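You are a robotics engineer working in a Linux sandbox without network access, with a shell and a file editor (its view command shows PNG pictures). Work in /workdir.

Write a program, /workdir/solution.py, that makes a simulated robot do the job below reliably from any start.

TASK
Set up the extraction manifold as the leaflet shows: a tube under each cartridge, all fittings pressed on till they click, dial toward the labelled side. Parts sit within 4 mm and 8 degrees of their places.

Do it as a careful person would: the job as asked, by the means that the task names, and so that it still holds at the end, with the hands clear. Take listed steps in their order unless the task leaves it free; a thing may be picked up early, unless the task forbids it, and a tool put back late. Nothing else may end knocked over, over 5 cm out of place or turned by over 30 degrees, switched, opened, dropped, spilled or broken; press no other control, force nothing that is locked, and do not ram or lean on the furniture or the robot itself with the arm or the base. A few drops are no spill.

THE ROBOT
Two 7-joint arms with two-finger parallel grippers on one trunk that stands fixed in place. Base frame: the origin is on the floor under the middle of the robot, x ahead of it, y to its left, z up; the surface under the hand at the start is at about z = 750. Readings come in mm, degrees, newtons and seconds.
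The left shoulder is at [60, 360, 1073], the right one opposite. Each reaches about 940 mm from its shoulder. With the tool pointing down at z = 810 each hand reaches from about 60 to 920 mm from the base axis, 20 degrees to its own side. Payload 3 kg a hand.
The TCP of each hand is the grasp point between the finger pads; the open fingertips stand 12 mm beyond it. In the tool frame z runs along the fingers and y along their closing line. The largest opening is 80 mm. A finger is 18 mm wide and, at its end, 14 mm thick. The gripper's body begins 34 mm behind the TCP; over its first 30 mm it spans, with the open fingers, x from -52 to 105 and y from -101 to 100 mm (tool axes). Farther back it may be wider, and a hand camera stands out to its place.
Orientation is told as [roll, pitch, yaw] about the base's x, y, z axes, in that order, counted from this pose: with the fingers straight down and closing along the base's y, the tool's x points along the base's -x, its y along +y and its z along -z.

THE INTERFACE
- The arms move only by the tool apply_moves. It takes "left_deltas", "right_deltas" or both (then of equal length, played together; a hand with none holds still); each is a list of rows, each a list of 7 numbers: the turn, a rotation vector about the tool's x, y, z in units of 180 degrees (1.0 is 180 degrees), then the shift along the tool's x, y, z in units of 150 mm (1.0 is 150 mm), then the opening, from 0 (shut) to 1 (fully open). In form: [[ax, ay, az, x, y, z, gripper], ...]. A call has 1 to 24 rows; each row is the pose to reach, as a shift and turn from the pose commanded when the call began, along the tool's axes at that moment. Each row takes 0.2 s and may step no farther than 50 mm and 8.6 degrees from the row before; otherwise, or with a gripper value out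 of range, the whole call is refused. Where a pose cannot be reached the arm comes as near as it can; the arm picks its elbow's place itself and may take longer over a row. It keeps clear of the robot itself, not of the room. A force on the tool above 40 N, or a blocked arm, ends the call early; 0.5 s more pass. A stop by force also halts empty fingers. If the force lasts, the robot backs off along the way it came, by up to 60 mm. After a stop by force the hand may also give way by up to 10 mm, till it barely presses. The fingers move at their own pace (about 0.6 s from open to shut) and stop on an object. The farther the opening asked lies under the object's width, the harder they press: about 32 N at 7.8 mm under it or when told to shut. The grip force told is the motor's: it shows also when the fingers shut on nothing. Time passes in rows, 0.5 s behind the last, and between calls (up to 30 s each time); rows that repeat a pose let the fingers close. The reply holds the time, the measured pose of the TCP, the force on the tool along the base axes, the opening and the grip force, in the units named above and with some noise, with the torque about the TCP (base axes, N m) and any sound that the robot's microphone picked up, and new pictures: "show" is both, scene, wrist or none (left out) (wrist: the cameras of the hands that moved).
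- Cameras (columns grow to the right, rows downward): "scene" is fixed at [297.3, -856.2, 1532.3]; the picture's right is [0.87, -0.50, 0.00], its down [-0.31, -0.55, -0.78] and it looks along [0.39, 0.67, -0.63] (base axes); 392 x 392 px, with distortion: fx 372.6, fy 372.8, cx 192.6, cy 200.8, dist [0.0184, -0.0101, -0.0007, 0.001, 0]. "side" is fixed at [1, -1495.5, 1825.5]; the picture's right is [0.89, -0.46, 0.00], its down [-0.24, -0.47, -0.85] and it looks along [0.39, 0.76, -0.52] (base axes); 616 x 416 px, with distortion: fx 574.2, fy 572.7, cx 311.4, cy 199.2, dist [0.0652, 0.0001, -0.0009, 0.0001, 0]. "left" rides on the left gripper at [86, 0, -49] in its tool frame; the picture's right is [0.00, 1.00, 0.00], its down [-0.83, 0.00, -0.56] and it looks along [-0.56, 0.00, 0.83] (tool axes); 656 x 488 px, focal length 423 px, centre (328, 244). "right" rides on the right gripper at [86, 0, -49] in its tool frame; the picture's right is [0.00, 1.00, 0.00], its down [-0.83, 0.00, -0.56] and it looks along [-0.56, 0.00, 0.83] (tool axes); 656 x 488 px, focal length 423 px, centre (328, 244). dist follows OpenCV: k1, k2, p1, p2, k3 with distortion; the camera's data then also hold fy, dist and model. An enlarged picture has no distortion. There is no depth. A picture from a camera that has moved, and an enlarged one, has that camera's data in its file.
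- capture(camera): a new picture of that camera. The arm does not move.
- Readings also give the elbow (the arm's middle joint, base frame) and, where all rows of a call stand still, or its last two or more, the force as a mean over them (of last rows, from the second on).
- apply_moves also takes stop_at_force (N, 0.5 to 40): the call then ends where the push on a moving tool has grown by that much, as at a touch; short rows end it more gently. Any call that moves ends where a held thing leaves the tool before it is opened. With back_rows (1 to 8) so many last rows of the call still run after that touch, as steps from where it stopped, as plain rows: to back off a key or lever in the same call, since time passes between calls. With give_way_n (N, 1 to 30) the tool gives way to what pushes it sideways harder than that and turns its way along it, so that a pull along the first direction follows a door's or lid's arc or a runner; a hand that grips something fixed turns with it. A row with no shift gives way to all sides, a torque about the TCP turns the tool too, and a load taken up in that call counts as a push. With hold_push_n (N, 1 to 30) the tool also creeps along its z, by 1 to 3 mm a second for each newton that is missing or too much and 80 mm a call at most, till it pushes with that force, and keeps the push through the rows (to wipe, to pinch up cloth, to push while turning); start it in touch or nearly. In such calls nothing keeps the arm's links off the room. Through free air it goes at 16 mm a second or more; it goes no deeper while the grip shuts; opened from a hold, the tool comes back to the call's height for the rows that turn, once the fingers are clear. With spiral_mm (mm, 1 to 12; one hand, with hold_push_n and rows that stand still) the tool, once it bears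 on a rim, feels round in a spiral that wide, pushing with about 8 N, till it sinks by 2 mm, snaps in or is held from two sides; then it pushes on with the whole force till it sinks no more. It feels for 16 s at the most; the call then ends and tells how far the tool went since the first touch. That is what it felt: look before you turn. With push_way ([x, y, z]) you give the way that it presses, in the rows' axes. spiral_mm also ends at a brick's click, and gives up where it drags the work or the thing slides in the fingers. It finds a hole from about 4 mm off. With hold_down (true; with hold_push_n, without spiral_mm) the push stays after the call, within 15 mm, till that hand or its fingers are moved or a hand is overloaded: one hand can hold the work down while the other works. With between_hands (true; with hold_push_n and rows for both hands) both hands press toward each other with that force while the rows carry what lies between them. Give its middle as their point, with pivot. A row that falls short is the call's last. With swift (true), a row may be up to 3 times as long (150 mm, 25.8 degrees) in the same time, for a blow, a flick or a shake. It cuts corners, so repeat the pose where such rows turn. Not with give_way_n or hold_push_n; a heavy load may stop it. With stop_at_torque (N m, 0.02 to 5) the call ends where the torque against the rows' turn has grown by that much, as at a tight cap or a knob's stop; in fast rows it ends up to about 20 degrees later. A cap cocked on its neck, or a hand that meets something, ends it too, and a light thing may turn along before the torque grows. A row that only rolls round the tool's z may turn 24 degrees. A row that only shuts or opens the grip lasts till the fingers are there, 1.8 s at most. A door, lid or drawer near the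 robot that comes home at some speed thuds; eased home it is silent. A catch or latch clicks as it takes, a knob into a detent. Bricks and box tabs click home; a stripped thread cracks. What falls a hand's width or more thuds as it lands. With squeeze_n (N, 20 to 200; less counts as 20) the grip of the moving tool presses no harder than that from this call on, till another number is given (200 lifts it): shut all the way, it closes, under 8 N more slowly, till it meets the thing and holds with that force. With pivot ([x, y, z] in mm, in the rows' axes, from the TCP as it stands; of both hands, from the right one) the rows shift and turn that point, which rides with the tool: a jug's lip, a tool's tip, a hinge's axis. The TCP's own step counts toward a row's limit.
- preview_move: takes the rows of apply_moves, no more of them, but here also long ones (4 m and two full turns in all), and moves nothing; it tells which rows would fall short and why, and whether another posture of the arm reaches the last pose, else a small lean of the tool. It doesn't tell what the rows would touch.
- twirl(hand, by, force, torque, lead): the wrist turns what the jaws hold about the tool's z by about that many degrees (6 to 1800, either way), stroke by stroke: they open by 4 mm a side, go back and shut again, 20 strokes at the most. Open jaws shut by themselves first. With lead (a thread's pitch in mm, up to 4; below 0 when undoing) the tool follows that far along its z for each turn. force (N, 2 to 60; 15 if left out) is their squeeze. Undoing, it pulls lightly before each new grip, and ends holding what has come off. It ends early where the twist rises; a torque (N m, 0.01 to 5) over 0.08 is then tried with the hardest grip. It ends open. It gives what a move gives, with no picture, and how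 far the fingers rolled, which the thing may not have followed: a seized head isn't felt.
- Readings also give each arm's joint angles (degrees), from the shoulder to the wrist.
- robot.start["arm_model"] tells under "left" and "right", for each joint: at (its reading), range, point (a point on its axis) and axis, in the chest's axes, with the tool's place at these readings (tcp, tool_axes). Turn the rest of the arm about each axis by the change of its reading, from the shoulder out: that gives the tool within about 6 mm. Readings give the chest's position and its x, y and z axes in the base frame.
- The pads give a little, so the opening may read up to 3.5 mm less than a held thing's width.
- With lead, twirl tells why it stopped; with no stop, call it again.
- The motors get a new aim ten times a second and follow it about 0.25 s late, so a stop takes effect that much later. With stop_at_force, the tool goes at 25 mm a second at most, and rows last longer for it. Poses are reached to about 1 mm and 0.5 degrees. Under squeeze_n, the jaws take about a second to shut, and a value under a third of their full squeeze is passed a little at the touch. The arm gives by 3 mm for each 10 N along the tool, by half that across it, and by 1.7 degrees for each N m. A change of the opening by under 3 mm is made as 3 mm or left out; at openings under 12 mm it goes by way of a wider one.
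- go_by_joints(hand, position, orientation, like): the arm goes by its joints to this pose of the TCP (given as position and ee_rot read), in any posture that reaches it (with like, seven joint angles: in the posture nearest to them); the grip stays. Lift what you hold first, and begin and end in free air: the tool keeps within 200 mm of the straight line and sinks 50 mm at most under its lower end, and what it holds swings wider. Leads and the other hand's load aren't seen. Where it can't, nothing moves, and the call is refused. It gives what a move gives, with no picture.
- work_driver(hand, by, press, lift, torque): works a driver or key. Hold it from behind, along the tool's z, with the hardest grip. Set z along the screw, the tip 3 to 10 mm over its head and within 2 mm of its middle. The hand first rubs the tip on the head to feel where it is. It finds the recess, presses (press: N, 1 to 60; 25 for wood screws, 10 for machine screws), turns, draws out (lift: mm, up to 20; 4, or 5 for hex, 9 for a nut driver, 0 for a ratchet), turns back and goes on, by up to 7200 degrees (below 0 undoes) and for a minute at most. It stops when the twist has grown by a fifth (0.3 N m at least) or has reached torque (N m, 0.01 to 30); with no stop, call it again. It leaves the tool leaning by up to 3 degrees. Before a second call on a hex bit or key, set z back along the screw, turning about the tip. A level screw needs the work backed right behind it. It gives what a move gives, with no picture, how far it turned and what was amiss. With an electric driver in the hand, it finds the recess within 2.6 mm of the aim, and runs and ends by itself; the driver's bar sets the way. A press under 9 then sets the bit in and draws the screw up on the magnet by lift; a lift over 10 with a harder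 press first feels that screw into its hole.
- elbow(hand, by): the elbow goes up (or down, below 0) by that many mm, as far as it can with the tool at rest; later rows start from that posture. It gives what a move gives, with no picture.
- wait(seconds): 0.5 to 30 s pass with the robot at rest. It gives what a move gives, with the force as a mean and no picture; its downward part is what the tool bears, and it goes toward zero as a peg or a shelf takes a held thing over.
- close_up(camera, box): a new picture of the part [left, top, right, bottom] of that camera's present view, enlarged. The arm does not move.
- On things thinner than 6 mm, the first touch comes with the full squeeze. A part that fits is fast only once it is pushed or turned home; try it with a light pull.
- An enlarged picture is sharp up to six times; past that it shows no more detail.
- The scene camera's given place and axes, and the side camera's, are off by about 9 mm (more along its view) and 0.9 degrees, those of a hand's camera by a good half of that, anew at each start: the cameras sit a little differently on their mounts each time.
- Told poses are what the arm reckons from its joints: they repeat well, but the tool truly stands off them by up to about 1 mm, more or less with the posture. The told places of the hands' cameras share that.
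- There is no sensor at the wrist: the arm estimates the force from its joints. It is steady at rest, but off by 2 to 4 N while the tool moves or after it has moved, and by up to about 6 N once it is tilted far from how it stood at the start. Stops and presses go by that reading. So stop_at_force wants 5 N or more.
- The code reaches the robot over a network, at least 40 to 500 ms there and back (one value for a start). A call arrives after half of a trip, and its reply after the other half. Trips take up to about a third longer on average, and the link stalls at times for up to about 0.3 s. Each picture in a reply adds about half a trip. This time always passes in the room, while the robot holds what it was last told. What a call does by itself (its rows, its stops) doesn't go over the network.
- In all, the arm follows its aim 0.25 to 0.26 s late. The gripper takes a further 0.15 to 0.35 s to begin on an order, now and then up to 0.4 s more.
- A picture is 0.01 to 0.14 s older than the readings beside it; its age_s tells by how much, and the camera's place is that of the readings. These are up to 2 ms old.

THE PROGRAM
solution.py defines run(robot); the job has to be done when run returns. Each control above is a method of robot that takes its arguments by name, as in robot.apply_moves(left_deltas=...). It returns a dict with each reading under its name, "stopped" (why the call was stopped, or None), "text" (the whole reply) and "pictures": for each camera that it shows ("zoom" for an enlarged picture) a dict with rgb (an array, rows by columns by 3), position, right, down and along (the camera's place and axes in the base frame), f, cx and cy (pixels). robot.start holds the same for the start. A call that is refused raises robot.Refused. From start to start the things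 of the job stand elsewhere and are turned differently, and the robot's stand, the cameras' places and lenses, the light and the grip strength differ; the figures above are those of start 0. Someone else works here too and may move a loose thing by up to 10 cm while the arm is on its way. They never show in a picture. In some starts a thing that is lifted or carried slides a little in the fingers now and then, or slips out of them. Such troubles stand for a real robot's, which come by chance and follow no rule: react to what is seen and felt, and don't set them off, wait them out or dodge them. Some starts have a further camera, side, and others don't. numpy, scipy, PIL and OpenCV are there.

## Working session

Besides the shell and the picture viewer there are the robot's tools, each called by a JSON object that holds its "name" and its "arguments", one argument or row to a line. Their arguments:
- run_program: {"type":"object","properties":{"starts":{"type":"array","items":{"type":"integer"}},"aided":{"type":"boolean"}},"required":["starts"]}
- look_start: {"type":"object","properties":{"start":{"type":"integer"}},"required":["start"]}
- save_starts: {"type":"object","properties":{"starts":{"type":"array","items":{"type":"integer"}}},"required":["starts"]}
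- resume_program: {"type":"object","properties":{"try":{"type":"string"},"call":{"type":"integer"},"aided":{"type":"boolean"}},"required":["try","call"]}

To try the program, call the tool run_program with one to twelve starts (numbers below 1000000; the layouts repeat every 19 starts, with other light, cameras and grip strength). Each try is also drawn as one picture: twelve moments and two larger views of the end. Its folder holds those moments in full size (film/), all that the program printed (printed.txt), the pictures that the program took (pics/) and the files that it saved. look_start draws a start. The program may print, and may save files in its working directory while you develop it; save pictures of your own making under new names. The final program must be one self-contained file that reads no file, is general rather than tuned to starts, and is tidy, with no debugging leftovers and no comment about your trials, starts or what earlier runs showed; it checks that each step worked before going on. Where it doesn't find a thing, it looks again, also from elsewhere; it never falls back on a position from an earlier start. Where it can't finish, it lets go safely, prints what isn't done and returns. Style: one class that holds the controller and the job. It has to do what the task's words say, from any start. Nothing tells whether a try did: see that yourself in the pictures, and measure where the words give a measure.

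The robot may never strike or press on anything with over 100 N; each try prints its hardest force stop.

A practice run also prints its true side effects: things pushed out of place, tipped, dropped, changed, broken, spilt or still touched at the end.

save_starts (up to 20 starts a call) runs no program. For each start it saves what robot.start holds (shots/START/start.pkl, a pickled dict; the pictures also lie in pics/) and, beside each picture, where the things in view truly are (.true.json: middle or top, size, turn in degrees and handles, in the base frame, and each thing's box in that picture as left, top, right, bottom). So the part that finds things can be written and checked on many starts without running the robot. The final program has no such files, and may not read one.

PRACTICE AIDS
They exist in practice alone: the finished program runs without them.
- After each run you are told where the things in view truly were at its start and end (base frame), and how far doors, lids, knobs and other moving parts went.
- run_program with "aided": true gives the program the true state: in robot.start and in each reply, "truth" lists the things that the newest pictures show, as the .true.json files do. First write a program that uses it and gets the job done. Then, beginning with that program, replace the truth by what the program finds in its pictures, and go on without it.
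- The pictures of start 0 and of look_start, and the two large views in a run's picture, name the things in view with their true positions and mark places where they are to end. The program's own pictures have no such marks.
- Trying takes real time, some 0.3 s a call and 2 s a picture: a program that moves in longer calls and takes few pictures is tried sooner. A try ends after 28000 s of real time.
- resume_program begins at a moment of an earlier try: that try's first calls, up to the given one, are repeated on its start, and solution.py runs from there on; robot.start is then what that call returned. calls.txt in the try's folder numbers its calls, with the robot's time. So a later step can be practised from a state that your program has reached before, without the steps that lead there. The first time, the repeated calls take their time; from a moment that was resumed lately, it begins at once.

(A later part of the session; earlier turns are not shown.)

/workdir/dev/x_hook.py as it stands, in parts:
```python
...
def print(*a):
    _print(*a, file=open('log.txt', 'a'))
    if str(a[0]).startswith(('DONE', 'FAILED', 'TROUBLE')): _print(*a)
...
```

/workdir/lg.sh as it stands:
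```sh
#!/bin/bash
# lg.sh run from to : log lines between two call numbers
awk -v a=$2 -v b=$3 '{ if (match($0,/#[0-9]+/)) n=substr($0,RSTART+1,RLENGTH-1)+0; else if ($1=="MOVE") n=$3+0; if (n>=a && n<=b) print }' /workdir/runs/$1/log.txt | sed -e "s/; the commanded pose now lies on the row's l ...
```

{"name": "run_program", "arguments": {
  "starts": [0,1,4,5,7,10,12,14]
}}

```text
start 0: the program ran to its end; ended at 889 s after 539 calls; force stops 0; side effects: none; picture: runs/017_start0/film.png
truly, at the start (base frame, mm): glass manifold tank middle [772.0, -186.0, 811.0], turned -94.0 degrees; white tube carrier middle [681.0, -486.0, 805.0], turned -93.0 degrees; white manifold lid middle [796.0, -493.0, 775.0], turned -93.0 degrees; amber test tube middle [796.0, 194.0, 804.0], turned -90.0 degrees; amber test tube middle [796.0, 152.0, 804.0], turned -90.0 degrees; amber test tube middle [796.0, 110.0, 804.0], turned -90.0 degrees; amber test tube middle [796.0, 68.0, 804.0], turned -90.0 degrees; amber test tube middle [796.0, 26.0, 804.0], turned -90.0 degrees; blue stopcock middle [662.0, 274.0, 755.0], turned 30.0 degrees; green sorbent cartridge middle [587.0, -226.0, 759.0], turned -54.0 degrees; blue stopcock middle [595.0, 26.0, 755.0], turned -19.0 degrees; green sorbent cartridge middle [587.0, 83.0, 759.0], turned -179.0 degrees; blue stopcock middle [622.0, 159.0, 755.0], turned 12.0 degrees; green sorbent cartridge middle [730.0, 110.0, 792.0], turned -90.0 degrees; blue stopcock middle [637.0, -125.0, 755.0], turned 107.0 degrees; green sorbent cartridge middle [730.0, 68.0, 792.0], turned -90.0 degrees
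truly, at the end (base frame, mm): glass manifold tank middle [746.0, -192.0, 811.0], turned -94.0 degrees; white tube carrier middle [746.0, -205.0, 809.0], turned -94.0 degrees; white manifold lid middle [745.0, -203.0, 885.0], turned -94.0 degrees; amber test tube middle [743.0, -259.0, 812.0], turned -78.0 degrees; amber test tube middle [745.0, -230.0, 812.0], turned -79.0 degrees; amber test tube middle [748.0, -179.0, 812.0], turned -79.0 degrees; amber test tube middle [750.0, -153.0, 812.0], turned -49.0 degrees; amber test tube middle [752.0, -124.0, 812.0], turned -42.0 degrees; blue stopcock middle [739.0, -228.0, 902.0], turned -92.0 degrees; green sorbent cartridge middle [587.0, -226.0, 759.0], turned -54.0 degrees; blue stopcock middle [745.0, -150.0, 903.0], turned -93.0 degrees; green sorbent cartridge middle [587.0, 83.0, 759.0], turned -179.0 degrees; blue stopcock middle [775.0, -241.0, 887.0], turned 130.0 degrees; green sorbent cartridge middle [730.0, 110.0, 792.0], turned -90.0 degrees; blue stopcock middle [743.0, -178.0, 903.0], turned -93.0 degrees; green sorbent cartridge middle [730.0, 68.0, 792.0], turned -90.0 degrees
TROUBLE step 0 call 33 the stopcock is not where it should be
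TROUBLE step 10 call 428 the right arm was stopped on its way: stopped in row 23 (right hand): the held thing left the tool; the comman
TROUBLE step 11 call 491 no stopcock is to be seen
TROUBLE step 11 call 505 no stopcock is to be seen
TROUBLE step 11 call 521 no stopcock is to be seen
TROUBLE step 11 call 539 no stopcock is to be seen
FAILED step 11 KeyboardInterrupt('too many')

start 1: the program ran to its end; ended at 983 s after 542 calls; force stops 0; side effects: spe stopper is still touched; picture: runs/017_start1/film.png
truly, at the start (base frame, mm): glass manifold tank middle [770.0, -300.0, 811.0], turned -90.0 degrees; white tube carrier middle [680.0, -619.0, 805.0], turned -84.0 degrees; white manifold lid middle [794.0, -607.0, 775.0], turned -84.0 degrees; amber test tube middle [796.0, 94.0, 804.0], turned -90.0 degrees; amber test tube middle [796.0, 52.0, 804.0], turned -90.0 degrees; amber test tube middle [796.0, 10.0, 804.0], turned -90.0 degrees; amber test tube middle [796.0, -32.0, 804.0], turned -90.0 degrees; amber test tube middle [796.0, -74.0, 804.0], turned -90.0 degrees; blue stopcock middle [776.0, -164.0, 755.0], turned -29.0 degrees; green sorbent cartridge middle [589.0, 161.0, 759.0], turned -40.0 degrees; blue stopcock middle [600.0, 80.0, 755.0], turned 15.0 degrees; green sorbent cartridge middle [587.0, -7.0, 759.0], turned -35.0 degrees; blue stopcock middle [667.0, -304.0, 755.0], turned 167.0 degrees; green sorbent cartridge middle [730.0, 10.0, 792.0], turned -90.0 degrees; blue stopcock middle [686.0, 143.0, 755.0], turned -101.0 degrees; green sorbent cartridge middle [730.0, -32.0, 792.0], turned -90.0 degrees
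truly, at the end (base frame, mm): glass manifold tank middle [760.0, -300.0, 811.0], turned -90.0 degrees; white tube carrier middle [759.0, -312.0, 809.0], turned -90.0 degrees; white manifold lid middle [759.0, -311.0, 885.0], turned -90.0 degrees; amber test tube middle [760.0, -366.0, 812.0], turned -29.0 degrees; amber test tube middle [760.0, -338.0, 812.0], turned -59.0 degrees; amber test tube middle [759.0, -288.0, 812.0], turned -60.0 degrees; amber test tube middle [759.0, -260.0, 812.0], turned -46.0 degrees; amber test tube middle [759.0, -232.0, 812.0], turned -75.0 degrees; blue stopcock middle [755.0, -286.0, 902.0], turned -89.0 degrees; green sorbent cartridge middle [589.0, 161.0, 759.0], turned -40.0 degrees; blue stopcock middle [756.0, -336.0, 903.0], turned -89.0 degrees; green sorbent cartridge middle [587.0, -7.0, 759.0], turned -35.0 degrees; blue stopcock middle [755.0, -231.0, 902.0], turned -86.0 degrees; green sorbent cartridge middle [727.0, 10.0, 792.0], turned -92.0 degrees; blue stopcock middle [756.0, -364.0, 902.0], turned -98.0 degrees; green sorbent cartridge middle [726.0, -32.0, 792.0], turned -92.0 degrees
TROUBLE step 7 call 205 no stopcock can be reached
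TROUBLE step 10 call 350 the stopcock does not go in
TROUBLE step 10 call 374 the hand met something on its way to the stopcock
TROUBLE step 11 call 461 the stopcock is not where it should be
TROUBLE step 11 call 479 no stopcock is to be seen
TROUBLE step 12 call 542 the plug does not go in
FAILED step 12 KeyboardInterrupt('too many')

start 4: the program ran to its end; ended at 755 s after 393 calls; force stops 1, the hardest at 40 N; side effects: none; picture: runs/017_start4/film.png
truly, at the start (base frame, mm): glass manifold tank middle [566.0, -205.0, 811.0], turned -90.0 degrees; white tube carrier middle [467.0, -526.0, 805.0], turned -93.0 degrees; white manifold lid middle [582.0, -532.0, 775.0], turned -93.0 degrees; amber test tube middle [596.0, 194.0, 804.0], turned -90.0 degrees; amber test tube middle [596.0, 152.0, 804.0], turned -90.0 degrees; amber test tube middle [596.0, 110.0, 804.0], turned -90.0 degrees; amber test tube middle [596.0, 68.0, 804.0], turned -90.0 degrees; amber test tube middle [596.0, 26.0, 804.0], turned -90.0 degrees; blue stopcock middle [385.0, 25.0, 755.0], turned 14.0 degrees; green sorbent cartridge middle [369.0, 78.0, 759.0], turned 30.0 degrees; blue stopcock middle [379.0, 143.0, 755.0], turned -44.0 degrees; green sorbent cartridge middle [443.0, 236.0, 759.0], turned -153.0 degrees; blue stopcock middle [418.0, -73.0, 755.0], turned 18.0 degrees; green sorbent cartridge middle [530.0, 110.0, 792.0], turned -90.0 degrees; blue stopcock middle [481.0, -91.0, 755.0], turned 164.0 degrees; green sorbent cartridge middle [530.0, 68.0, 792.0], turned -90.0 degrees
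truly, at the end (base frame, mm): glass manifold tank middle [566.0, -205.0, 811.0], turned -90.0 degrees; white tube carrier middle [565.0, -217.0, 809.0], turned -90.0 degrees; white manifold lid middle [566.0, -215.0, 885.0], turned -90.0 degrees; amber test tube middle [565.0, -271.0, 812.0], turned -90.0 degrees; amber test tube middle [565.0, -243.0, 812.0], turned -90.0 degrees; amber test tube middle [566.0, -192.0, 812.0], turned -90.0 degrees; amber test tube middle [565.0, -164.0, 812.0], turned -90.0 degrees; amber test tube middle [565.0, -136.0, 812.0], turned -75.0 degrees; blue stopcock middle [387.0, 33.0, 755.0], turned 16.0 degrees; green sorbent cartridge middle [369.0, 78.0, 759.0], turned 30.0 degrees; blue stopcock middle [562.0, -190.0, 903.0], turned -91.0 degrees; green sorbent cartridge middle [443.0, 236.0, 759.0], turned -153.0 degrees; blue stopcock middle [410.0, 273.0, 760.0], turned 85.0 degrees; green sorbent cartridge middle [527.0, 105.0, 792.0], turned -90.0 degrees; blue stopcock middle [568.0, -136.0, 903.0], turned 47.0 degrees; green sorbent cartridge middle [527.0, 63.0, 792.0], turned -90.0 degrees
TROUBLE step 10 call 252 the hand met something on its way to the stopcock
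TROUBLE step 10 call 292 the stopcock is not where it should be
TROUBLE step 10 call 317 the hand met something on its way to the stopcock
TROUBLE step 10 call 388 the right arm was stopped on its way: stopped in row 6 (right hand): the force on the tool passed its limit at
TROUBLE step 10 call 391 the right arm was stopped on its way: stopped (right hand): the held thing left the tool; the commanded pose i
FAILED gave up step 10 t754

start 5: the program ran to its end; ended at 659 s after 424 calls; force stops 0; side effects: none; picture: runs/017_start5/film.png
truly, at the start (base frame, mm): glass manifold tank middle [617.0, -87.0, 811.0], turned -94.0 degrees; white tube carrier middle [525.0, -395.0, 805.0], turned -95.0 degrees; white manifold lid middle [639.0, -404.0, 775.0], turned -95.0 degrees; amber test tube middle [646.0, 294.0, 804.0], turned -90.0 degrees; amber test tube middle [646.0, 252.0, 804.0], turned -90.0 degrees; amber test tube middle [646.0, 210.0, 804.0], turned -90.0 degrees; amber test tube middle [646.0, 168.0, 804.0], turned -90.0 degrees; amber test tube middle [646.0, 126.0, 804.0], turned -90.0 degrees; blue stopcock middle [446.0, 257.0, 755.0], turned 95.0 degrees; green sorbent cartridge middle [607.0, 350.0, 759.0], turned -165.0 degrees; blue stopcock middle [395.0, 185.0, 755.0], turned 167.0 degrees; green sorbent cartridge middle [442.0, 87.0, 759.0], turned -49.0 degrees; blue stopcock middle [445.0, -15.0, 755.0], turned 14.0 degrees; green sorbent cartridge middle [580.0, 210.0, 792.0], turned -90.0 degrees; blue stopcock middle [465.0, 129.0, 755.0], turned -17.0 degrees; green sorbent cartridge middle [580.0, 168.0, 792.0], turned -90.0 degrees
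truly, at the end (base frame, mm): glass manifold tank middle [618.0, -87.0, 811.0], turned -94.0 degrees; white tube carrier middle [616.0, -98.0, 809.0], turned -94.0 degrees; white manifold lid middle [616.0, -99.0, 885.0], turned -94.0 degrees; amber test tube middle [612.0, -150.0, 812.0], turned -139.0 degrees; amber test tube middle [614.0, -122.0, 812.0], turned -124.0 degrees; amber test tube middle [617.0, -72.0, 812.0], turned -124.0 degrees; amber test tube middle [619.0, -46.0, 812.0], turned -94.0 degrees; amber test tube middle [621.0, -17.0, 812.0], turned -94.0 degrees; blue stopcock middle [611.0, -123.0, 903.0], turned -95.0 degrees; green sorbent cartridge middle [607.0, 350.0, 759.0], turned -165.0 degrees; blue stopcock middle [618.0, -18.0, 903.0], turned -95.0 degrees; green sorbent cartridge middle [442.0, 87.0, 759.0], turned -49.0 degrees; blue stopcock middle [615.0, -73.0, 903.0], turned -95.0 degrees; green sorbent cartridge middle [582.0, 211.0, 792.0], turned -90.0 degrees; blue stopcock middle [496.0, 83.0, 769.0], turned 46.0 degrees; green sorbent cartridge middle [582.0, 169.0, 792.0], turned -90.0 degrees
TROUBLE step 10 call 274 the stopcock is not where it should be
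TROUBLE step 10 call 294 the stopcock is not where it should be
TROUBLE step 11 call 355 no stopcock is to be seen
TROUBLE step 11 call 392 the stopcock was missed
TROUBLE step 11 call 406 no stopcock is to be seen
TROUBLE step 11 call 424 no stopcock is to be seen
FAILED step 11 KeyboardInterrupt('too many')

start 7: the program ran to its end; ended at 876 s after 474 calls; force stops 0; side effects: none; picture: runs/017_start7/film.png
truly, at the start (base frame, mm): glass manifold tank middle [720.0, -273.0, 811.0], turned -90.0 degrees; white tube carrier middle [635.0, -558.0, 805.0], turned -88.0 degrees; white manifold lid middle [750.0, -554.0, 775.0], turned -88.0 degrees; amber test tube middle [746.0, 144.0, 804.0], turned -90.0 degrees; amber test tube middle [746.0, 102.0, 804.0], turned -90.0 degrees; amber test tube middle [746.0, 60.0, 804.0], turned -90.0 degrees; amber test tube middle [746.0, 18.0, 804.0], turned -90.0 degrees; amber test tube middle [746.0, -24.0, 804.0], turned -90.0 degrees; blue stopcock middle [673.0, 233.0, 755.0], turned 140.0 degrees; green sorbent cartridge middle [553.0, -26.0, 763.0], turned -172.0 degrees; blue stopcock middle [529.0, 159.0, 755.0], turned -148.0 degrees; green sorbent cartridge middle [550.0, 225.0, 759.0], turned -41.0 degrees; blue stopcock middle [596.0, -266.0, 755.0], turned 101.0 degrees; green sorbent cartridge middle [680.0, 60.0, 792.0], turned -90.0 degrees; blue stopcock middle [613.0, -208.0, 755.0], turned 36.0 degrees; green sorbent cartridge middle [680.0, 18.0, 792.0], turned -90.0 degrees
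truly, at the end (base frame, mm): glass manifold tank middle [721.0, -273.0, 811.0], turned -90.0 degrees; white tube carrier middle [720.0, -285.0, 809.0], turned -90.0 degrees; white manifold lid middle [722.0, -283.0, 885.0], turned -90.0 degrees; amber test tube middle [721.0, -338.0, 812.0], turned -60.0 degrees; amber test tube middle [719.0, -311.0, 812.0], turned -60.0 degrees; amber test tube middle [720.0, -260.0, 812.0], turned -60.0 degrees; amber test tube middle [720.0, -233.0, 812.0], turned -75.0 degrees; amber test tube middle [720.0, -204.0, 812.0], turned -75.0 degrees; blue stopcock middle [718.0, -336.0, 902.0], turned -90.0 degrees; green sorbent cartridge middle [722.0, -258.0, 950.0], turned -112.0 degrees; blue stopcock middle [718.0, -308.0, 902.0], turned -91.0 degrees; green sorbent cartridge middle [722.0, -308.0, 950.0], turned 118.0 degrees; blue stopcock middle [718.0, -230.0, 902.0], turned -87.0 degrees; green sorbent cartridge middle [722.0, -336.0, 950.0], turned -46.0 degrees; blue stopcock middle [718.0, -202.0, 902.0], turned -86.0 degrees; green sorbent cartridge middle [722.0, -230.0, 950.0], turned -89.0 degrees
DONE t875

start 10: the program ran to its end; ended at 477 s after 267 calls; force stops 0; side effects: none; picture: runs/017_start10/film.png
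truly, at the start (base frame, mm): glass manifold tank middle [667.0, -257.0, 811.0], turned -81.0 degrees; white tube carrier middle [586.0, -568.0, 805.0], turned -85.0 degrees; white manifold lid middle [700.0, -558.0, 775.0], turned -85.0 degrees; amber test tube middle [696.0, 144.0, 804.0], turned -90.0 degrees; amber test tube middle [696.0, 102.0, 804.0], turned -90.0 degrees; amber test tube middle [696.0, 60.0, 804.0], turned -90.0 degrees; amber test tube middle [696.0, 18.0, 804.0], turned -90.0 degrees; amber test tube middle [696.0, -24.0, 804.0], turned -90.0 degrees; blue stopcock middle [474.0, 43.0, 755.0], turned -148.0 degrees; green sorbent cartridge middle [479.0, -154.0, 759.0], turned 1.0 degrees; blue stopcock middle [498.0, -239.0, 755.0], turned 18.0 degrees; green sorbent cartridge middle [647.0, -102.0, 759.0], turned -2.0 degrees; blue stopcock middle [563.0, -234.0, 755.0], turned 54.0 degrees; green sorbent cartridge middle [630.0, 60.0, 792.0], turned -90.0 degrees; blue stopcock middle [541.0, -120.0, 755.0], turned 160.0 degrees; green sorbent cartridge middle [630.0, 18.0, 792.0], turned -90.0 degrees
truly, at the end (base frame, mm): glass manifold tank middle [670.0, -254.0, 811.0], turned -83.0 degrees; white tube carrier middle [650.0, -268.0, 872.0], turned 97.0 degrees; white manifold lid middle [700.0, -558.0, 775.0], turned -85.0 degrees; amber test tube middle [695.0, 145.0, 804.0], turned -90.0 degrees; amber test tube middle [696.0, 102.0, 804.0], turned -90.0 degrees; amber test tube middle [696.0, 60.0, 804.0], turned -90.0 degrees; amber test tube middle [696.0, 18.0, 804.0], turned -90.0 degrees; amber test tube middle [696.0, -24.0, 804.0], turned -90.0 degrees; blue stopcock middle [474.0, 43.0, 755.0], turned -148.0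 degrees; green sorbent cartridge middle [479.0, -154.0, 759.0], turned 1.0 degrees; blue stopcock middle [498.0, -239.0, 755.0], turned 18.0 degrees; green sorbent cartridge middle [477.0, -321.0, 759.0], turned -131.0 degrees; blue stopcock middle [485.0, -18.0, 755.0], turned -27.0 degrees; green sorbent cartridge middle [630.0, 60.0, 792.0], turned -90.0 degrees; blue stopcock middle [537.0, -121.0, 755.0], turned -172.0 degrees; green sorbent cartridge middle [630.0, 18.0, 792.0], turned -90.0 degrees
TROUBLE step 0 call 20 the stopcock is not where it should be
TROUBLE step 0 call 107 the cartridge is out of sight
TROUBLE step 0 call 194 no carrier is to be seen
TROUBLE step 0 call 224 the right arm was stopped on its way: stopped in row 5 (right hand): the held thing left the tool; the command
TROUBLE step 0 call 266 the carrier is not where it should be
FAILED gave up step 0 t477

start 12: the program ran to its end; ended at 287 s after 149 calls; force stops 0; side effects: none; picture: runs/017_start12/film.png
truly, at the start (base frame, mm): glass manifold tank middle [575.0, -106.0, 811.0], turned -93.0 degrees; white tube carrier middle [483.0, -391.0, 805.0], turned -90.0 degrees; white manifold lid middle [598.0, -392.0, 775.0], turned -90.0 degrees; amber test tube middle [596.0, 294.0, 804.0], turned -90.0 degrees; amber test tube middle [596.0, 252.0, 804.0], turned -90.0 degrees; amber test tube middle [596.0, 210.0, 804.0], turned -90.0 degrees; amber test tube middle [596.0, 168.0, 804.0], turned -90.0 degrees; amber test tube middle [596.0, 126.0, 804.0], turned -90.0 degrees; blue stopcock middle [382.0, 210.0, 755.0], turned 67.0 degrees; green sorbent cartridge middle [378.0, -31.0, 759.0], turned -72.0 degrees; blue stopcock middle [522.0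, 32.0, 755.0], turned -91.0 degrees; green sorbent cartridge middle [385.0, 308.0, 759.0], turned 90.0 degrees; blue stopcock middle [418.0, 180.0, 757.0], turned -171.0 degrees; green sorbent cartridge middle [530.0, 210.0, 792.0], turned -90.0 degrees; blue stopcock middle [482.0, -100.0, 755.0], turned 103.0 degrees; green sorbent cartridge middle [530.0, 168.0, 792.0], turned -90.0 degrees
truly, at the end (base frame, mm): glass manifold tank middle [575.0, -106.0, 811.0], turned -93.0 degrees; white tube carrier middle [483.0, -391.0, 805.0], turned -90.0 degrees; white manifold lid middle [598.0, -392.0, 775.0], turned -90.0 degrees; amber test tube middle [596.0, 294.0, 804.0], turned -90.0 degrees; amber test tube middle [596.0, 252.0, 804.0], turned -90.0 degrees; amber test tube middle [596.0, 210.0, 804.0], turned -90.0 degrees; amber test tube middle [596.0, 168.0, 804.0], turned -90.0 degrees; amber test tube middle [596.0, 126.0, 804.0], turned -90.0 degrees; blue stopcock middle [382.0, 210.0, 755.0], turned 67.0 degrees; green sorbent cartridge middle [378.0, -31.0, 759.0], turned -72.0 degrees; blue stopcock middle [522.0, 32.0, 755.0], turned -91.0 degrees; green sorbent cartridge middle [385.0, 308.0, 759.0], turned 90.0 degrees; blue stopcock middle [418.0, 180.0, 757.0], turned -171.0 degrees; green sorbent cartridge middle [530.0, 210.0, 792.0], turned -90.0 degrees; blue stopcock middle [482.0, -100.0, 755.0], turned 103.0 degrees; green sorbent cartridge middle [530.0, 168.0, 792.0], turned -90.0 degrees
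TROUBLE step 0 call 36 the hand met something on its way to the stopcock
TROUBLE step 0 call 62 the hand met something on its way to the stopcock
TROUBLE step 0 call 90 the hand met something on its way to the stopcock
TROUBLE step 0 call 118 the hand met something on its way to the stopcock
TROUBLE step 0 call 146 the hand met something on its way to the stopcock
FAILED gave up step 0 t287

start 14: the program ran to its end; ended at 609 s after 332 calls; force stops 0; side effects: none; picture: runs/017_start14/film.png
truly, at the start (base frame, mm): glass manifold tank middle [772.0, -152.0, 811.0], turned -92.0 degrees; white tube carrier middle [687.0, -478.0, 805.0], turned -68.0 degrees; white manifold lid middle [794.0, -435.0, 775.0], turned -68.0 degrees; amber test tube middle [796.0, 244.0, 804.0], turned -90.0 degrees; amber test tube middle [796.0, 202.0, 804.0], turned -90.0 degrees; amber test tube middle [796.0, 160.0, 804.0], turned -90.0 degrees; amber test tube middle [796.0, 118.0, 804.0], turned -90.0 degrees; amber test tube middle [796.0, 76.0, 804.0], turned -90.0 degrees; blue stopcock middle [709.0, 312.0, 755.0], turned -177.0 degrees; green sorbent cartridge middle [616.0, 250.0, 759.0], turned -106.0 degrees; blue stopcock middle [641.0, 344.0, 755.0], turned 148.0 degrees; green sorbent cartridge middle [747.0, -1.0, 759.0], turned -114.0 degrees; blue stopcock middle [655.0, -28.0, 755.0], turned -1.0 degrees; green sorbent cartridge middle [730.0, 160.0, 792.0], turned -90.0 degrees; blue stopcock middle [626.0, -172.0, 755.0], turned 46.0 degrees; green sorbent cartridge middle [730.0, 118.0, 792.0], turned -90.0 degrees
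truly, at the end (base frame, mm): glass manifold tank middle [736.0, -161.0, 811.0], turned -92.0 degrees; white tube carrier middle [737.0, -172.0, 809.0], turned -92.0 degrees; white manifold lid middle [794.0, -435.0, 775.0], turned -68.0 degrees; amber test tube middle [798.0, 248.0, 804.0], turned -92.0 degrees; amber test tube middle [737.0, -198.0, 812.0], turned -46.0 degrees; amber test tube middle [738.0, -148.0, 812.0], turned -91.0 degrees; amber test tube middle [739.0, -119.0, 812.0], turned -111.0 degrees; amber test tube middle [740.0, -91.0, 812.0], turned -95.0 degrees; blue stopcock middle [709.0, 312.0, 755.0], turned -177.0 degrees; green sorbent cartridge middle [616.0, 250.0, 759.0], turned -106.0 degrees; blue stopcock middle [641.0, 344.0, 755.0], turned 148.0 degrees; green sorbent cartridge middle [590.0, -41.0, 759.0], turned -38.0 degrees; blue stopcock middle [676.0, 38.0, 769.0], turned 66.0 degrees; green sorbent cartridge middle [731.0, 164.0, 792.0], turned -91.0 degrees; blue stopcock middle [654.0, 50.0, 773.0], turned 107.0 degrees; green sorbent cartridge middle [731.0, 122.0, 792.0], turned -91.0 degrees
TROUBLE step 0 call 37 the stopcock is not where it should be
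TROUBLE step 0 call 101 the cartridge is out of sight
TROUBLE step 4 call 253 no tube is to be seen
TROUBLE step 4 call 267 no tube is to be seen
TROUBLE step 5 call 318 no tube is to be seen
TROUBLE step 5 call 332 no tube is to be seen
FAILED step 5 KeyboardInterrupt('too many')
```

View /workdir/runs/017_start7/film.png

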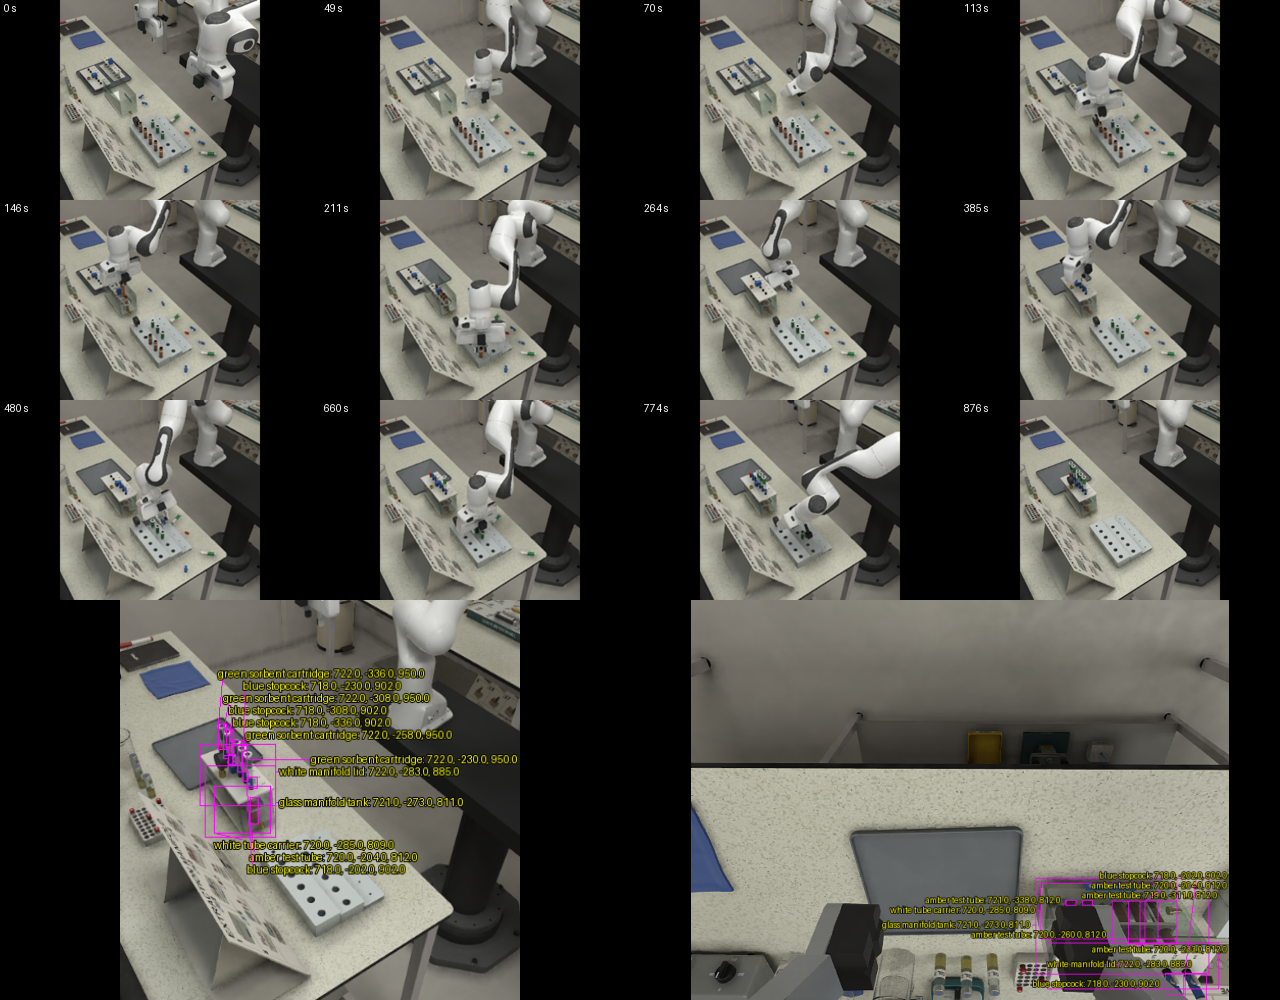

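```bash
cd /workdir; grep -E "^MOVE|snap|click" runs/017_start7/log.txt | grep -v TEXT | sed -e "s/; the commanded pose now lies on the row's line, as far along as the tool got//; s/  */ /g" | cut -c1-150 | tail -42
```

```text
MOVE call 31 t55 step 0: stopcock 4 right 125/40>96/40 to rack [ -82.1 -157.7 6. ] cost 3.2 
MOVE call 40 t70 step 0: stopcock 4 right 95/40>98/53r3 to rack [ -81.6 -202.7 6. ] cost 2.6 
MOVE call 46 t79 step 0: carrier right 2/0>0/0 to tank [0. 0. 8.] cost 0.1 
MOVE call 63 t109 step 1: tube 1 right 75/0>90/-0 to carrier [ 0. 81. 4.] cost 0.8 
MOVE call 77 t133 step 2: tube 2 right 75/0>90/-0 to carrier [ 0. 53. 4.] cost 0.8 
MOVE call 91 t156 step 3: tube 3 right 60/-8>90/-8 to carrier [ 0. 25. 4.] cost 1.1 
MOVE call 104 t179 step 4: tube 4 right 60/-16>90/-16 to carrier [ 0. -25. 4.] cost 1.5 
MOVE call 117 t203 step 5: tube 5 right 60/-25>90/-25 to carrier [ 0. -53. 4.] cost 1.9 
MOVE call 130 t227 step 6: lid right 2/0>-0/-0 to tank [ 0. 0. 113.] cost 0.1 
MOVE call 146 t254 step 7: stopcock 4 right -85/50>2/-40 to rack [0. 0. 5.] cost 1.1 
MOVE call 167 t303 step 7: stopcock 4 right 11/-0>120/0 to lid [ 0. 81. 20.] cost 0.2 
 #179 t327 r apply n24 {'stop_at_force': 24} p[ 721.2 -202.5 920.8] F[-0.5 -1.5 3.9] o10.6 g38 stopped in row 21 (right hand): FORCE {'heard': 'snap'}
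MOVE call 182 t330 step 8: stopcock 3 right 73/50>2/-40 to rack [0. 0. 5.] cost 0.9 
MOVE call 200 t357 step 8: stopcock 3 right 15/-0>120/0 to lid [ 0. 53. 20.] cost 0.2 
 #212 t381 r apply n24 {'stop_at_force': 24} p[ 720.7 -230.3 921.1] F[-0.5 -0.7 4.3] o10.6 g38 stopped in row 21 (right hand): FORCE {'heard': 'snap'}
MOVE call 216 t386 step 9: stopcock 2 left -80/45>47/-45 to rack [0. 0. 5.] cost 2.0 
MOVE call 234 t417 step 9: stopcock 2 right 32/-0>90/0 to lid [ 0. 25. 20.] cost 0.3 
 #247 t446 r apply n24 {'stop_at_force': 24} p[ 720.6 -258.1 921.7] F[-0.5 -1.1 1.5] o11.0 g38 stopped in row 21 (right hand): FORCE {'heard': 'snap'}
MOVE call 250 t450 step 10: stopcock 1 right 123/45>92/-45 to rack [ 0. 42. 5.] cost 2.0 
MOVE call 270 t482 step 10: stopcock 1 right 33/0>45/0 to lid [ 0. -25. 20.] cost 0.2 
 #282 t506 r apply n24 {'stop_at_force': 24} p[ 721.4 -307.5 921.6] F[ 1.2 -0.3 2.5] o11.2 g38 stopped in row 23 (right hand): FORCE {'heard': 'snap'}
MOVE call 285 t509 step 11: stopcock 5 left 50/50>47/-41 to rack [0. 0. 5.] cost 1.3 
MOVE call 302 t540 step 11: stopcock 5 right 31/-0>90/0 to lid [ 0. -53. 20.] cost 0.3 
 #315 t569 r apply n24 {'stop_at_force': 24} p[ 719.9 -336.1 920.8] F[ 0.2 -1.8 2.9] o11.0 g38 stopped in row 23 (right hand): FORCE {'heard': 'snap'}
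MOVE call 318 t572 step 12: plug 1 right 118/52>60/-38 to rack [0. 0. 5.] cost 1.7 
MOVE call 333 t599 step 12: plug 1 right 30/-0>60/0 to lid [ 0. -81. 20.] cost 0.3 
 #345 t623 r apply n24 {'stop_at_force': 24} p[ 720.8 -363.8 907.4] F[-0.2 -1.3 0.5] o11.2 g38 stopped in row 21 (right hand): FORCE {'heard': 'snap'}
MOVE call 348 t626 step 13: cartridge 1 right 135/0>63/-1 to stopcock 4 [ 0. 0. 29.] cost 0.1 
 #358 t647 r apply n24 {'stop_at_force': 24} p[ 720.3 -201.9 968.6] F[-0.6 -1.1 2.7] o14.2 g38 stopped in row 23 (right hand): FORCE {'heard': 'snap'}
MOVE call 361 t650 step 14: cartridge 2 right 90/-0>91/0 to stopcock 3 [ 0. 0. 29.] cost 0.2 
 #371 t674 r apply n24 {'stop_at_force': 24} p[ 722.3 -230.1 968.3] F[-0.1 -1.5 3. ] o14.6 g38 stopped in row 24 (right hand): FORCE {'heard': 'snap'}
MOVE call 374 t677 step 15: cartridge 5 left -167/52>-15/-39 to rack [68. 42. 4.] cost 1.8 
MOVE call 379 t687 step 15: cartridge 5 left -160/52>-15/-39 to rack [68. 42. 4.] cost 1.5 
MOVE call 394 t711 step 15: cartridge 5 right 15/1>74/0 to stopcock 2 [ 0. 0. 29.] cost 0.3 
 #407 t742 r apply n24 {'stop_at_force': 24} p[ 722.3 -257.3 968.9] F[-0.8 -1.1 4.2] o14.4 g38 stopped in row 23 (right hand): FORCE {'heard': 'snap'}
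MOVE call 411 t746 step 16: cartridge 4 left 139/52>-90/-35 to rack [68. 42. 4.] cost 2.0 
MOVE call 429 t780 step 16: cartridge 4 right 15/0>44/-0 to stopcock 1 [ 0. 0. 29.] cost 0.3 
 #444 t813 r apply n24 {'stop_at_force': 24} p[ 722.6 -307. 967.9] F[-1.3 -1.3 2.4] o14.2 g38 stopped in row 24 (right hand): FORCE {'heard': 'snap'}
MOVE call 447 t816 step 17: cartridge 3 right 30/0>75/0 to stopcock 5 [ 0. 0. 29.] cost 0.1 
 #457 t841 r apply n24 {'stop_at_force': 24} p[ 722.7 -335.6 969.2] F[-0.7 -1.7 2.6] o14.6 g38 stopped in row 23 (right hand): FORCE {'heard': 'snap'}
MOVE call 460 t844 step 18: gauge 1 right 0/8>-0/8 to lid [37. 0. 21.] cost 0.8 
 #470 t868 r apply n24 {'stop_at_force': 24} p[ 767.4 -283.7 930.1] F[-1.3 -1.1 0.5] o40.9 g38 stopped in row 22 (right hand): FORCE {'heard': 'snap'}
```

```bash
cd /workdir; W=150 ./lg.sh 017_start12 1 64 | grep -v "fit v[0-9]* [a-z]* 0.[012]" | tail -62; cat runs/017_start12/log.txt | grep MOVE
```

```text
 #4 t7 l n6 sw p[ 542.1 313.9 1067.1] F[ 0.3 -0.1 -1. ] o80.0 g0 
 #7 t10 l n7 sw p[ 611.6 109.6 1046.2] F[ 0.1 1.2 -0.3] o80.0 g0 
 #10 t14 l n6 sw p[ 546.4 20.3 1058.9] F[ 0.7 -1.5 -1.1] o80.0 g0 
 #13 t17 l n6 sw p[481.4 90. 943.3] F[ 0.7 -0.5 1.3] o80.0 g0 
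 #16 t34 l n13 sw p[ 328. 479. 1100.9] F[ 0.2 0.2 -0.9] o80.0 g0 
 found {'tube': 5, 'cartridge': 5, 'stopcock': 5, 'plug': 1, 'gauge': 1, 'rack': 1, 'tank': 1, 'lid': 1, 'carrier': 1}
MOVE call 16 t34 step 0: stopcock 1 left -32/-20>118/-21 to rack [-69.5 -19.8 6. ] cost 2.4 
 #17 t38 r n10 sw p[ 330.3 -520. 1100. ] F[ 1.5 0.5 -0.2] o80.0 g0 
 #18 t43 l n15 sw p[466.3 4.4 822. ] F[0.4 0.1 0. ] o22.2 g0 
 fit v19 stopcock 0.82 d[ 0.8 -0.8 0. ] r[0.1 0. 0.1]
 fit v19 stopcock 0.72 d[ 0.8 -0.8 0. ] r[0.1 0.1 0.1]
 fit v19 stopcock 0.59 d[ 0.8 -0.8 -0.5] r[ 0.7 0.9 -0. ]
 fit v19 stopcock 0.59 d[ 0.8 -0.7 -0.4] r[0.5 0.9 0.1]
 #20 t45 l n3 p[475.1 -2.9 788.8] F[-0.7 0.3 -1.2] o22.2 g0 
 #21 t47 l n5 {F10} p[482.4 -8.6 765. ] F[-1.5 -0.4 -0.1] o22.2 g0 
 #22 t49 l n1 p[482.5 -8.6 765.2] F[-1.2 -0.2 0.4] o11.0 g33 
 #23 t54 l n24 sw p[377. 92.1 874.7] F[-0.3 0. -1.3] o11.0 g33 
 #24 t57 l n6 sw p[376.7 92.3 783.6] F[ 1.1 -1.1 0.6] o11.0 g33 
 fit v25 stopcock 0.75 d[-0.5 0.4 -1.9] r[ 0.8 0.7 -0.4]
 #26 t59 l n4 {F8} p[377.3 91.5 765.1] F[-0.5 -0.3 2.7] o11.0 g33 
 #27 t61 l n1 p[377.4 91.3 765.2] F[ 0.3 -1.4 -1.2] o22.0 g0 
 #28 t62 l n4 p[377.3 92.9 808.8] F[ 0.2 -2.1 -1.6] o22.0 g0 
 fit v29 stopcock 0.81 d[-0.3 -1. 0.3] r[-0.8 -0.4 -0.1]
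 fit v29 stopcock 0.73 d[-0.3 -0.9 0.3] r[-0.8 -0.4 -0.1]
 fit v29 stopcock 0.59 d[-0.2 -0.9 -0.4] r[-0.7 -0.4 -0.2]
 fit v29 stopcock 0.61 d[-0.2 -1. -0.3] r[-0.6 -0.4 -0.1]
MOVE call 29 t62 step 0: stopcock 5 left 173/20>-107/21 to rack [ -86.5 -291.4 6. ] cost 3.1 
 #30 t66 l n3 sw p[377.6 92.3 858.6] F[ 1. -0.2 -1.3] o29.0 g0 
 #31 t69 l go_by n0 p[474.4 -97.6 858.9] F[-0.9 1.1 -1.7] o29.0 g0 
 #32 t70 l n2 p[473.8 -98.3 821.5] F[-0.4 0.1 -0.1] o29.0 g0 
 fit v33 stopcock 0.69 d[-0.5 -0.5 -0.1] r[ 0.1 -0.1 -0.6]
 fit v33 stopcock 0.60 d[-0.5 -0.5 -0.1] r[-0. -0.1 -0.6]
 fit v33 stopcock 0.51 d[-0.5 -1. 0. ] r[ 0. -0.1 -0.6]
 fit v33 stopcock 0.54 d[-0.5 -1. 0.1] r[ 0. -0.2 -0.7]
 #34 t72 l n3 p[485.4 -99.5 788.8] F[-0.5 -1. -0.2] o29.0 g0 
 #35 t74 l n5 {F10} p[ 489.6 -100. 779.9] F[ 0.2 0.2 -0.1] o29.0 g0 stopped in row 4: FORCE 
 #36 t76 l n3 p[473.1 -98.5 822. ] F[-0.2 0.6 -2.3] o29.0 g0 
TROUBLE step 0 call 36 the hand met something on its way to the stopcock
 #37 t77 l n4 sw p[472.9 -99.3 876.1] F[-0.1 -0.6 -1.2] o29.0 g0 
 #38 t80 l go_by n0 p[ 329.9 479.8 1099.8] F[-0.4 0.7 -0.5] o29.0 g0 
 #39 t81 l n1 p[ 330. 479.8 1099.8] F[-0.5 0.6 -0.5] o29.0 g0 
 #40 t84 l n6 sw p[ 456.2 182.2 1130.6] F[0.7 0.9 0.7] o79.8 g0 
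 #43 t88 l n5 sw p[ 540.3 360. 1091.7] F[ 0.3 1.2 -0.4] o79.8 g0 
 #46 t92 l n5 sw p[ 595.9 117.4 1069.1] F[ 0.5 -0.8 -0.9] o79.8 g0 
 #49 t97 l n10 sw p[ 549.5 60.8 1069.3] F[-1.6 -0.5 -0.3] o79.8 g0 
 #52 t100 l n7 sw p[476.4 113.3 962.6] F[ 0. -0.8 0.5] o79.8 g0 
 #55 t110 r n2 sw p[ 471.2 -254. 970.3] F[ 0.8 -1.2 0.5] o80.0 g0 
 #56 t113 r go_by n0 p[ 329.9 -519.6 1100.4] F[0.4 0.6 0.6] o80.0 g0 
 #57 t114 r n1 p[ 330.2 -519.5 1100.4] F[0.5 0.6 0.6] o80.0 g0 
 found {'tube': 5, 'cartridge': 5, 'stopcock': 5, 'plug': 1, 'gauge': 1, 'rack': 1, 'tank': 1, 'lid': 1, 'carrier': 1}
MOVE call 57 t114 step 0: stopcock 4 left 173/20>-107/20 to rack [ -86.5 -291.4 6. ] cost 4.6 
 #58 t120 l n17 sw p[474.2 -98.9 821.7] F[-0.4 -0.8 -0.3] o29.2 g0 
 fit v59 stopcock 0.65 d[-0.5 -0.5 -0. ] r[ 0.1 -0.1 -0.5]
 fit v59 stopcock 0.53 d[-0.5 -0.4 -0.1] r[ 0. -0.1 -0.7]
 fit v59 stopcock 0.44 d[-0.5 -1. 0. ] r[ 0. -0.1 -0.5]
 fit v59 stopcock 0.47 d[-0.5 -0.9 0. ] r[ 0. -0.1 -0.3]
 #60 t122 l n3 p[486. -99.8 788.5] F[-0.4 -0.1 -1.1] o29.2 g0 
 #61 t124 l n5 {F10} p[ 490.2 -100.9 779.9] F[-0.8 0.6 0.5] o29.2 g0 stopped in row 4: FORCE 
 #62 t126 l n3 p[473.5 -98. 820.4] F[-0.2 -0.3 -1.3] o29.2 g0 
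TROUBLE step 0 call 62 the hand met something on its way to the stopcock
 #63 t127 l n4 sw p[473.8 -98.1 875.2] F[-1.1 0. -1.2] o29.2 g0 
 #64 t130 l go_by n0 p[ 329.7 480. 1099.9] F[-0.3 0.9 0.5] o29.2 g0 
MOVE call 16 t34 step 0: stopcock 1 left -32/-20>118/-21 to rack [-69.5 -19.8   6. ] cost 2.4 
MOVE call 29 t62 step 0: stopcock 5 left 173/20>-107/21 to rack [ -86.5 -291.4    6. ] cost 3.1 
MOVE call 57 t114 step 0: stopcock 4 left 173/20>-107/20 to rack [ -86.5 -291.4    6. ] cost 4.6 
MOVE call 83 t164 step 0: stopcock 5 left 173/20>-108/21 to rack [ -86.7 -291.4    6. ] cost 6.1 
MOVE call 111 t214 step 0: stopcock 5 left 173/20>-107/21 to rack [ -86.6 -291.4    6. ] cost 7.6 
MOVE call 139 t267 step 0: stopcock 5 left 174/20>-107/20 to rack [ -86.4 -291.5    6. ] cost 9.1 
```

```bash
cd /workdir; ls runs/017_start12/film runs/017_start4/film; python - <<'E'
from PIL import Image
import glob
fs=sorted(glob.glob('runs/017_start12/film/*'))
print(Image.open(fs[0]).size)
E
```

```text
runs/017_start12/film:
00_0s.png
01_34s.png
02_49s.png
03_69s.png
04_88s.png
05_110s.png
06_134s.png
07_149s.png
08_184s.png
09_222s.png
10_247s.png
11_287s.png

runs/017_start4/film:
00_0s.png
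01_37s.png
02_79s.png
03_102s.png
04_129s.png
05_184s.png
06_231s.png
07_326s.png
08_403s.png
09_502s.png
10_692s.png
11_755s.png
(640, 400)
```

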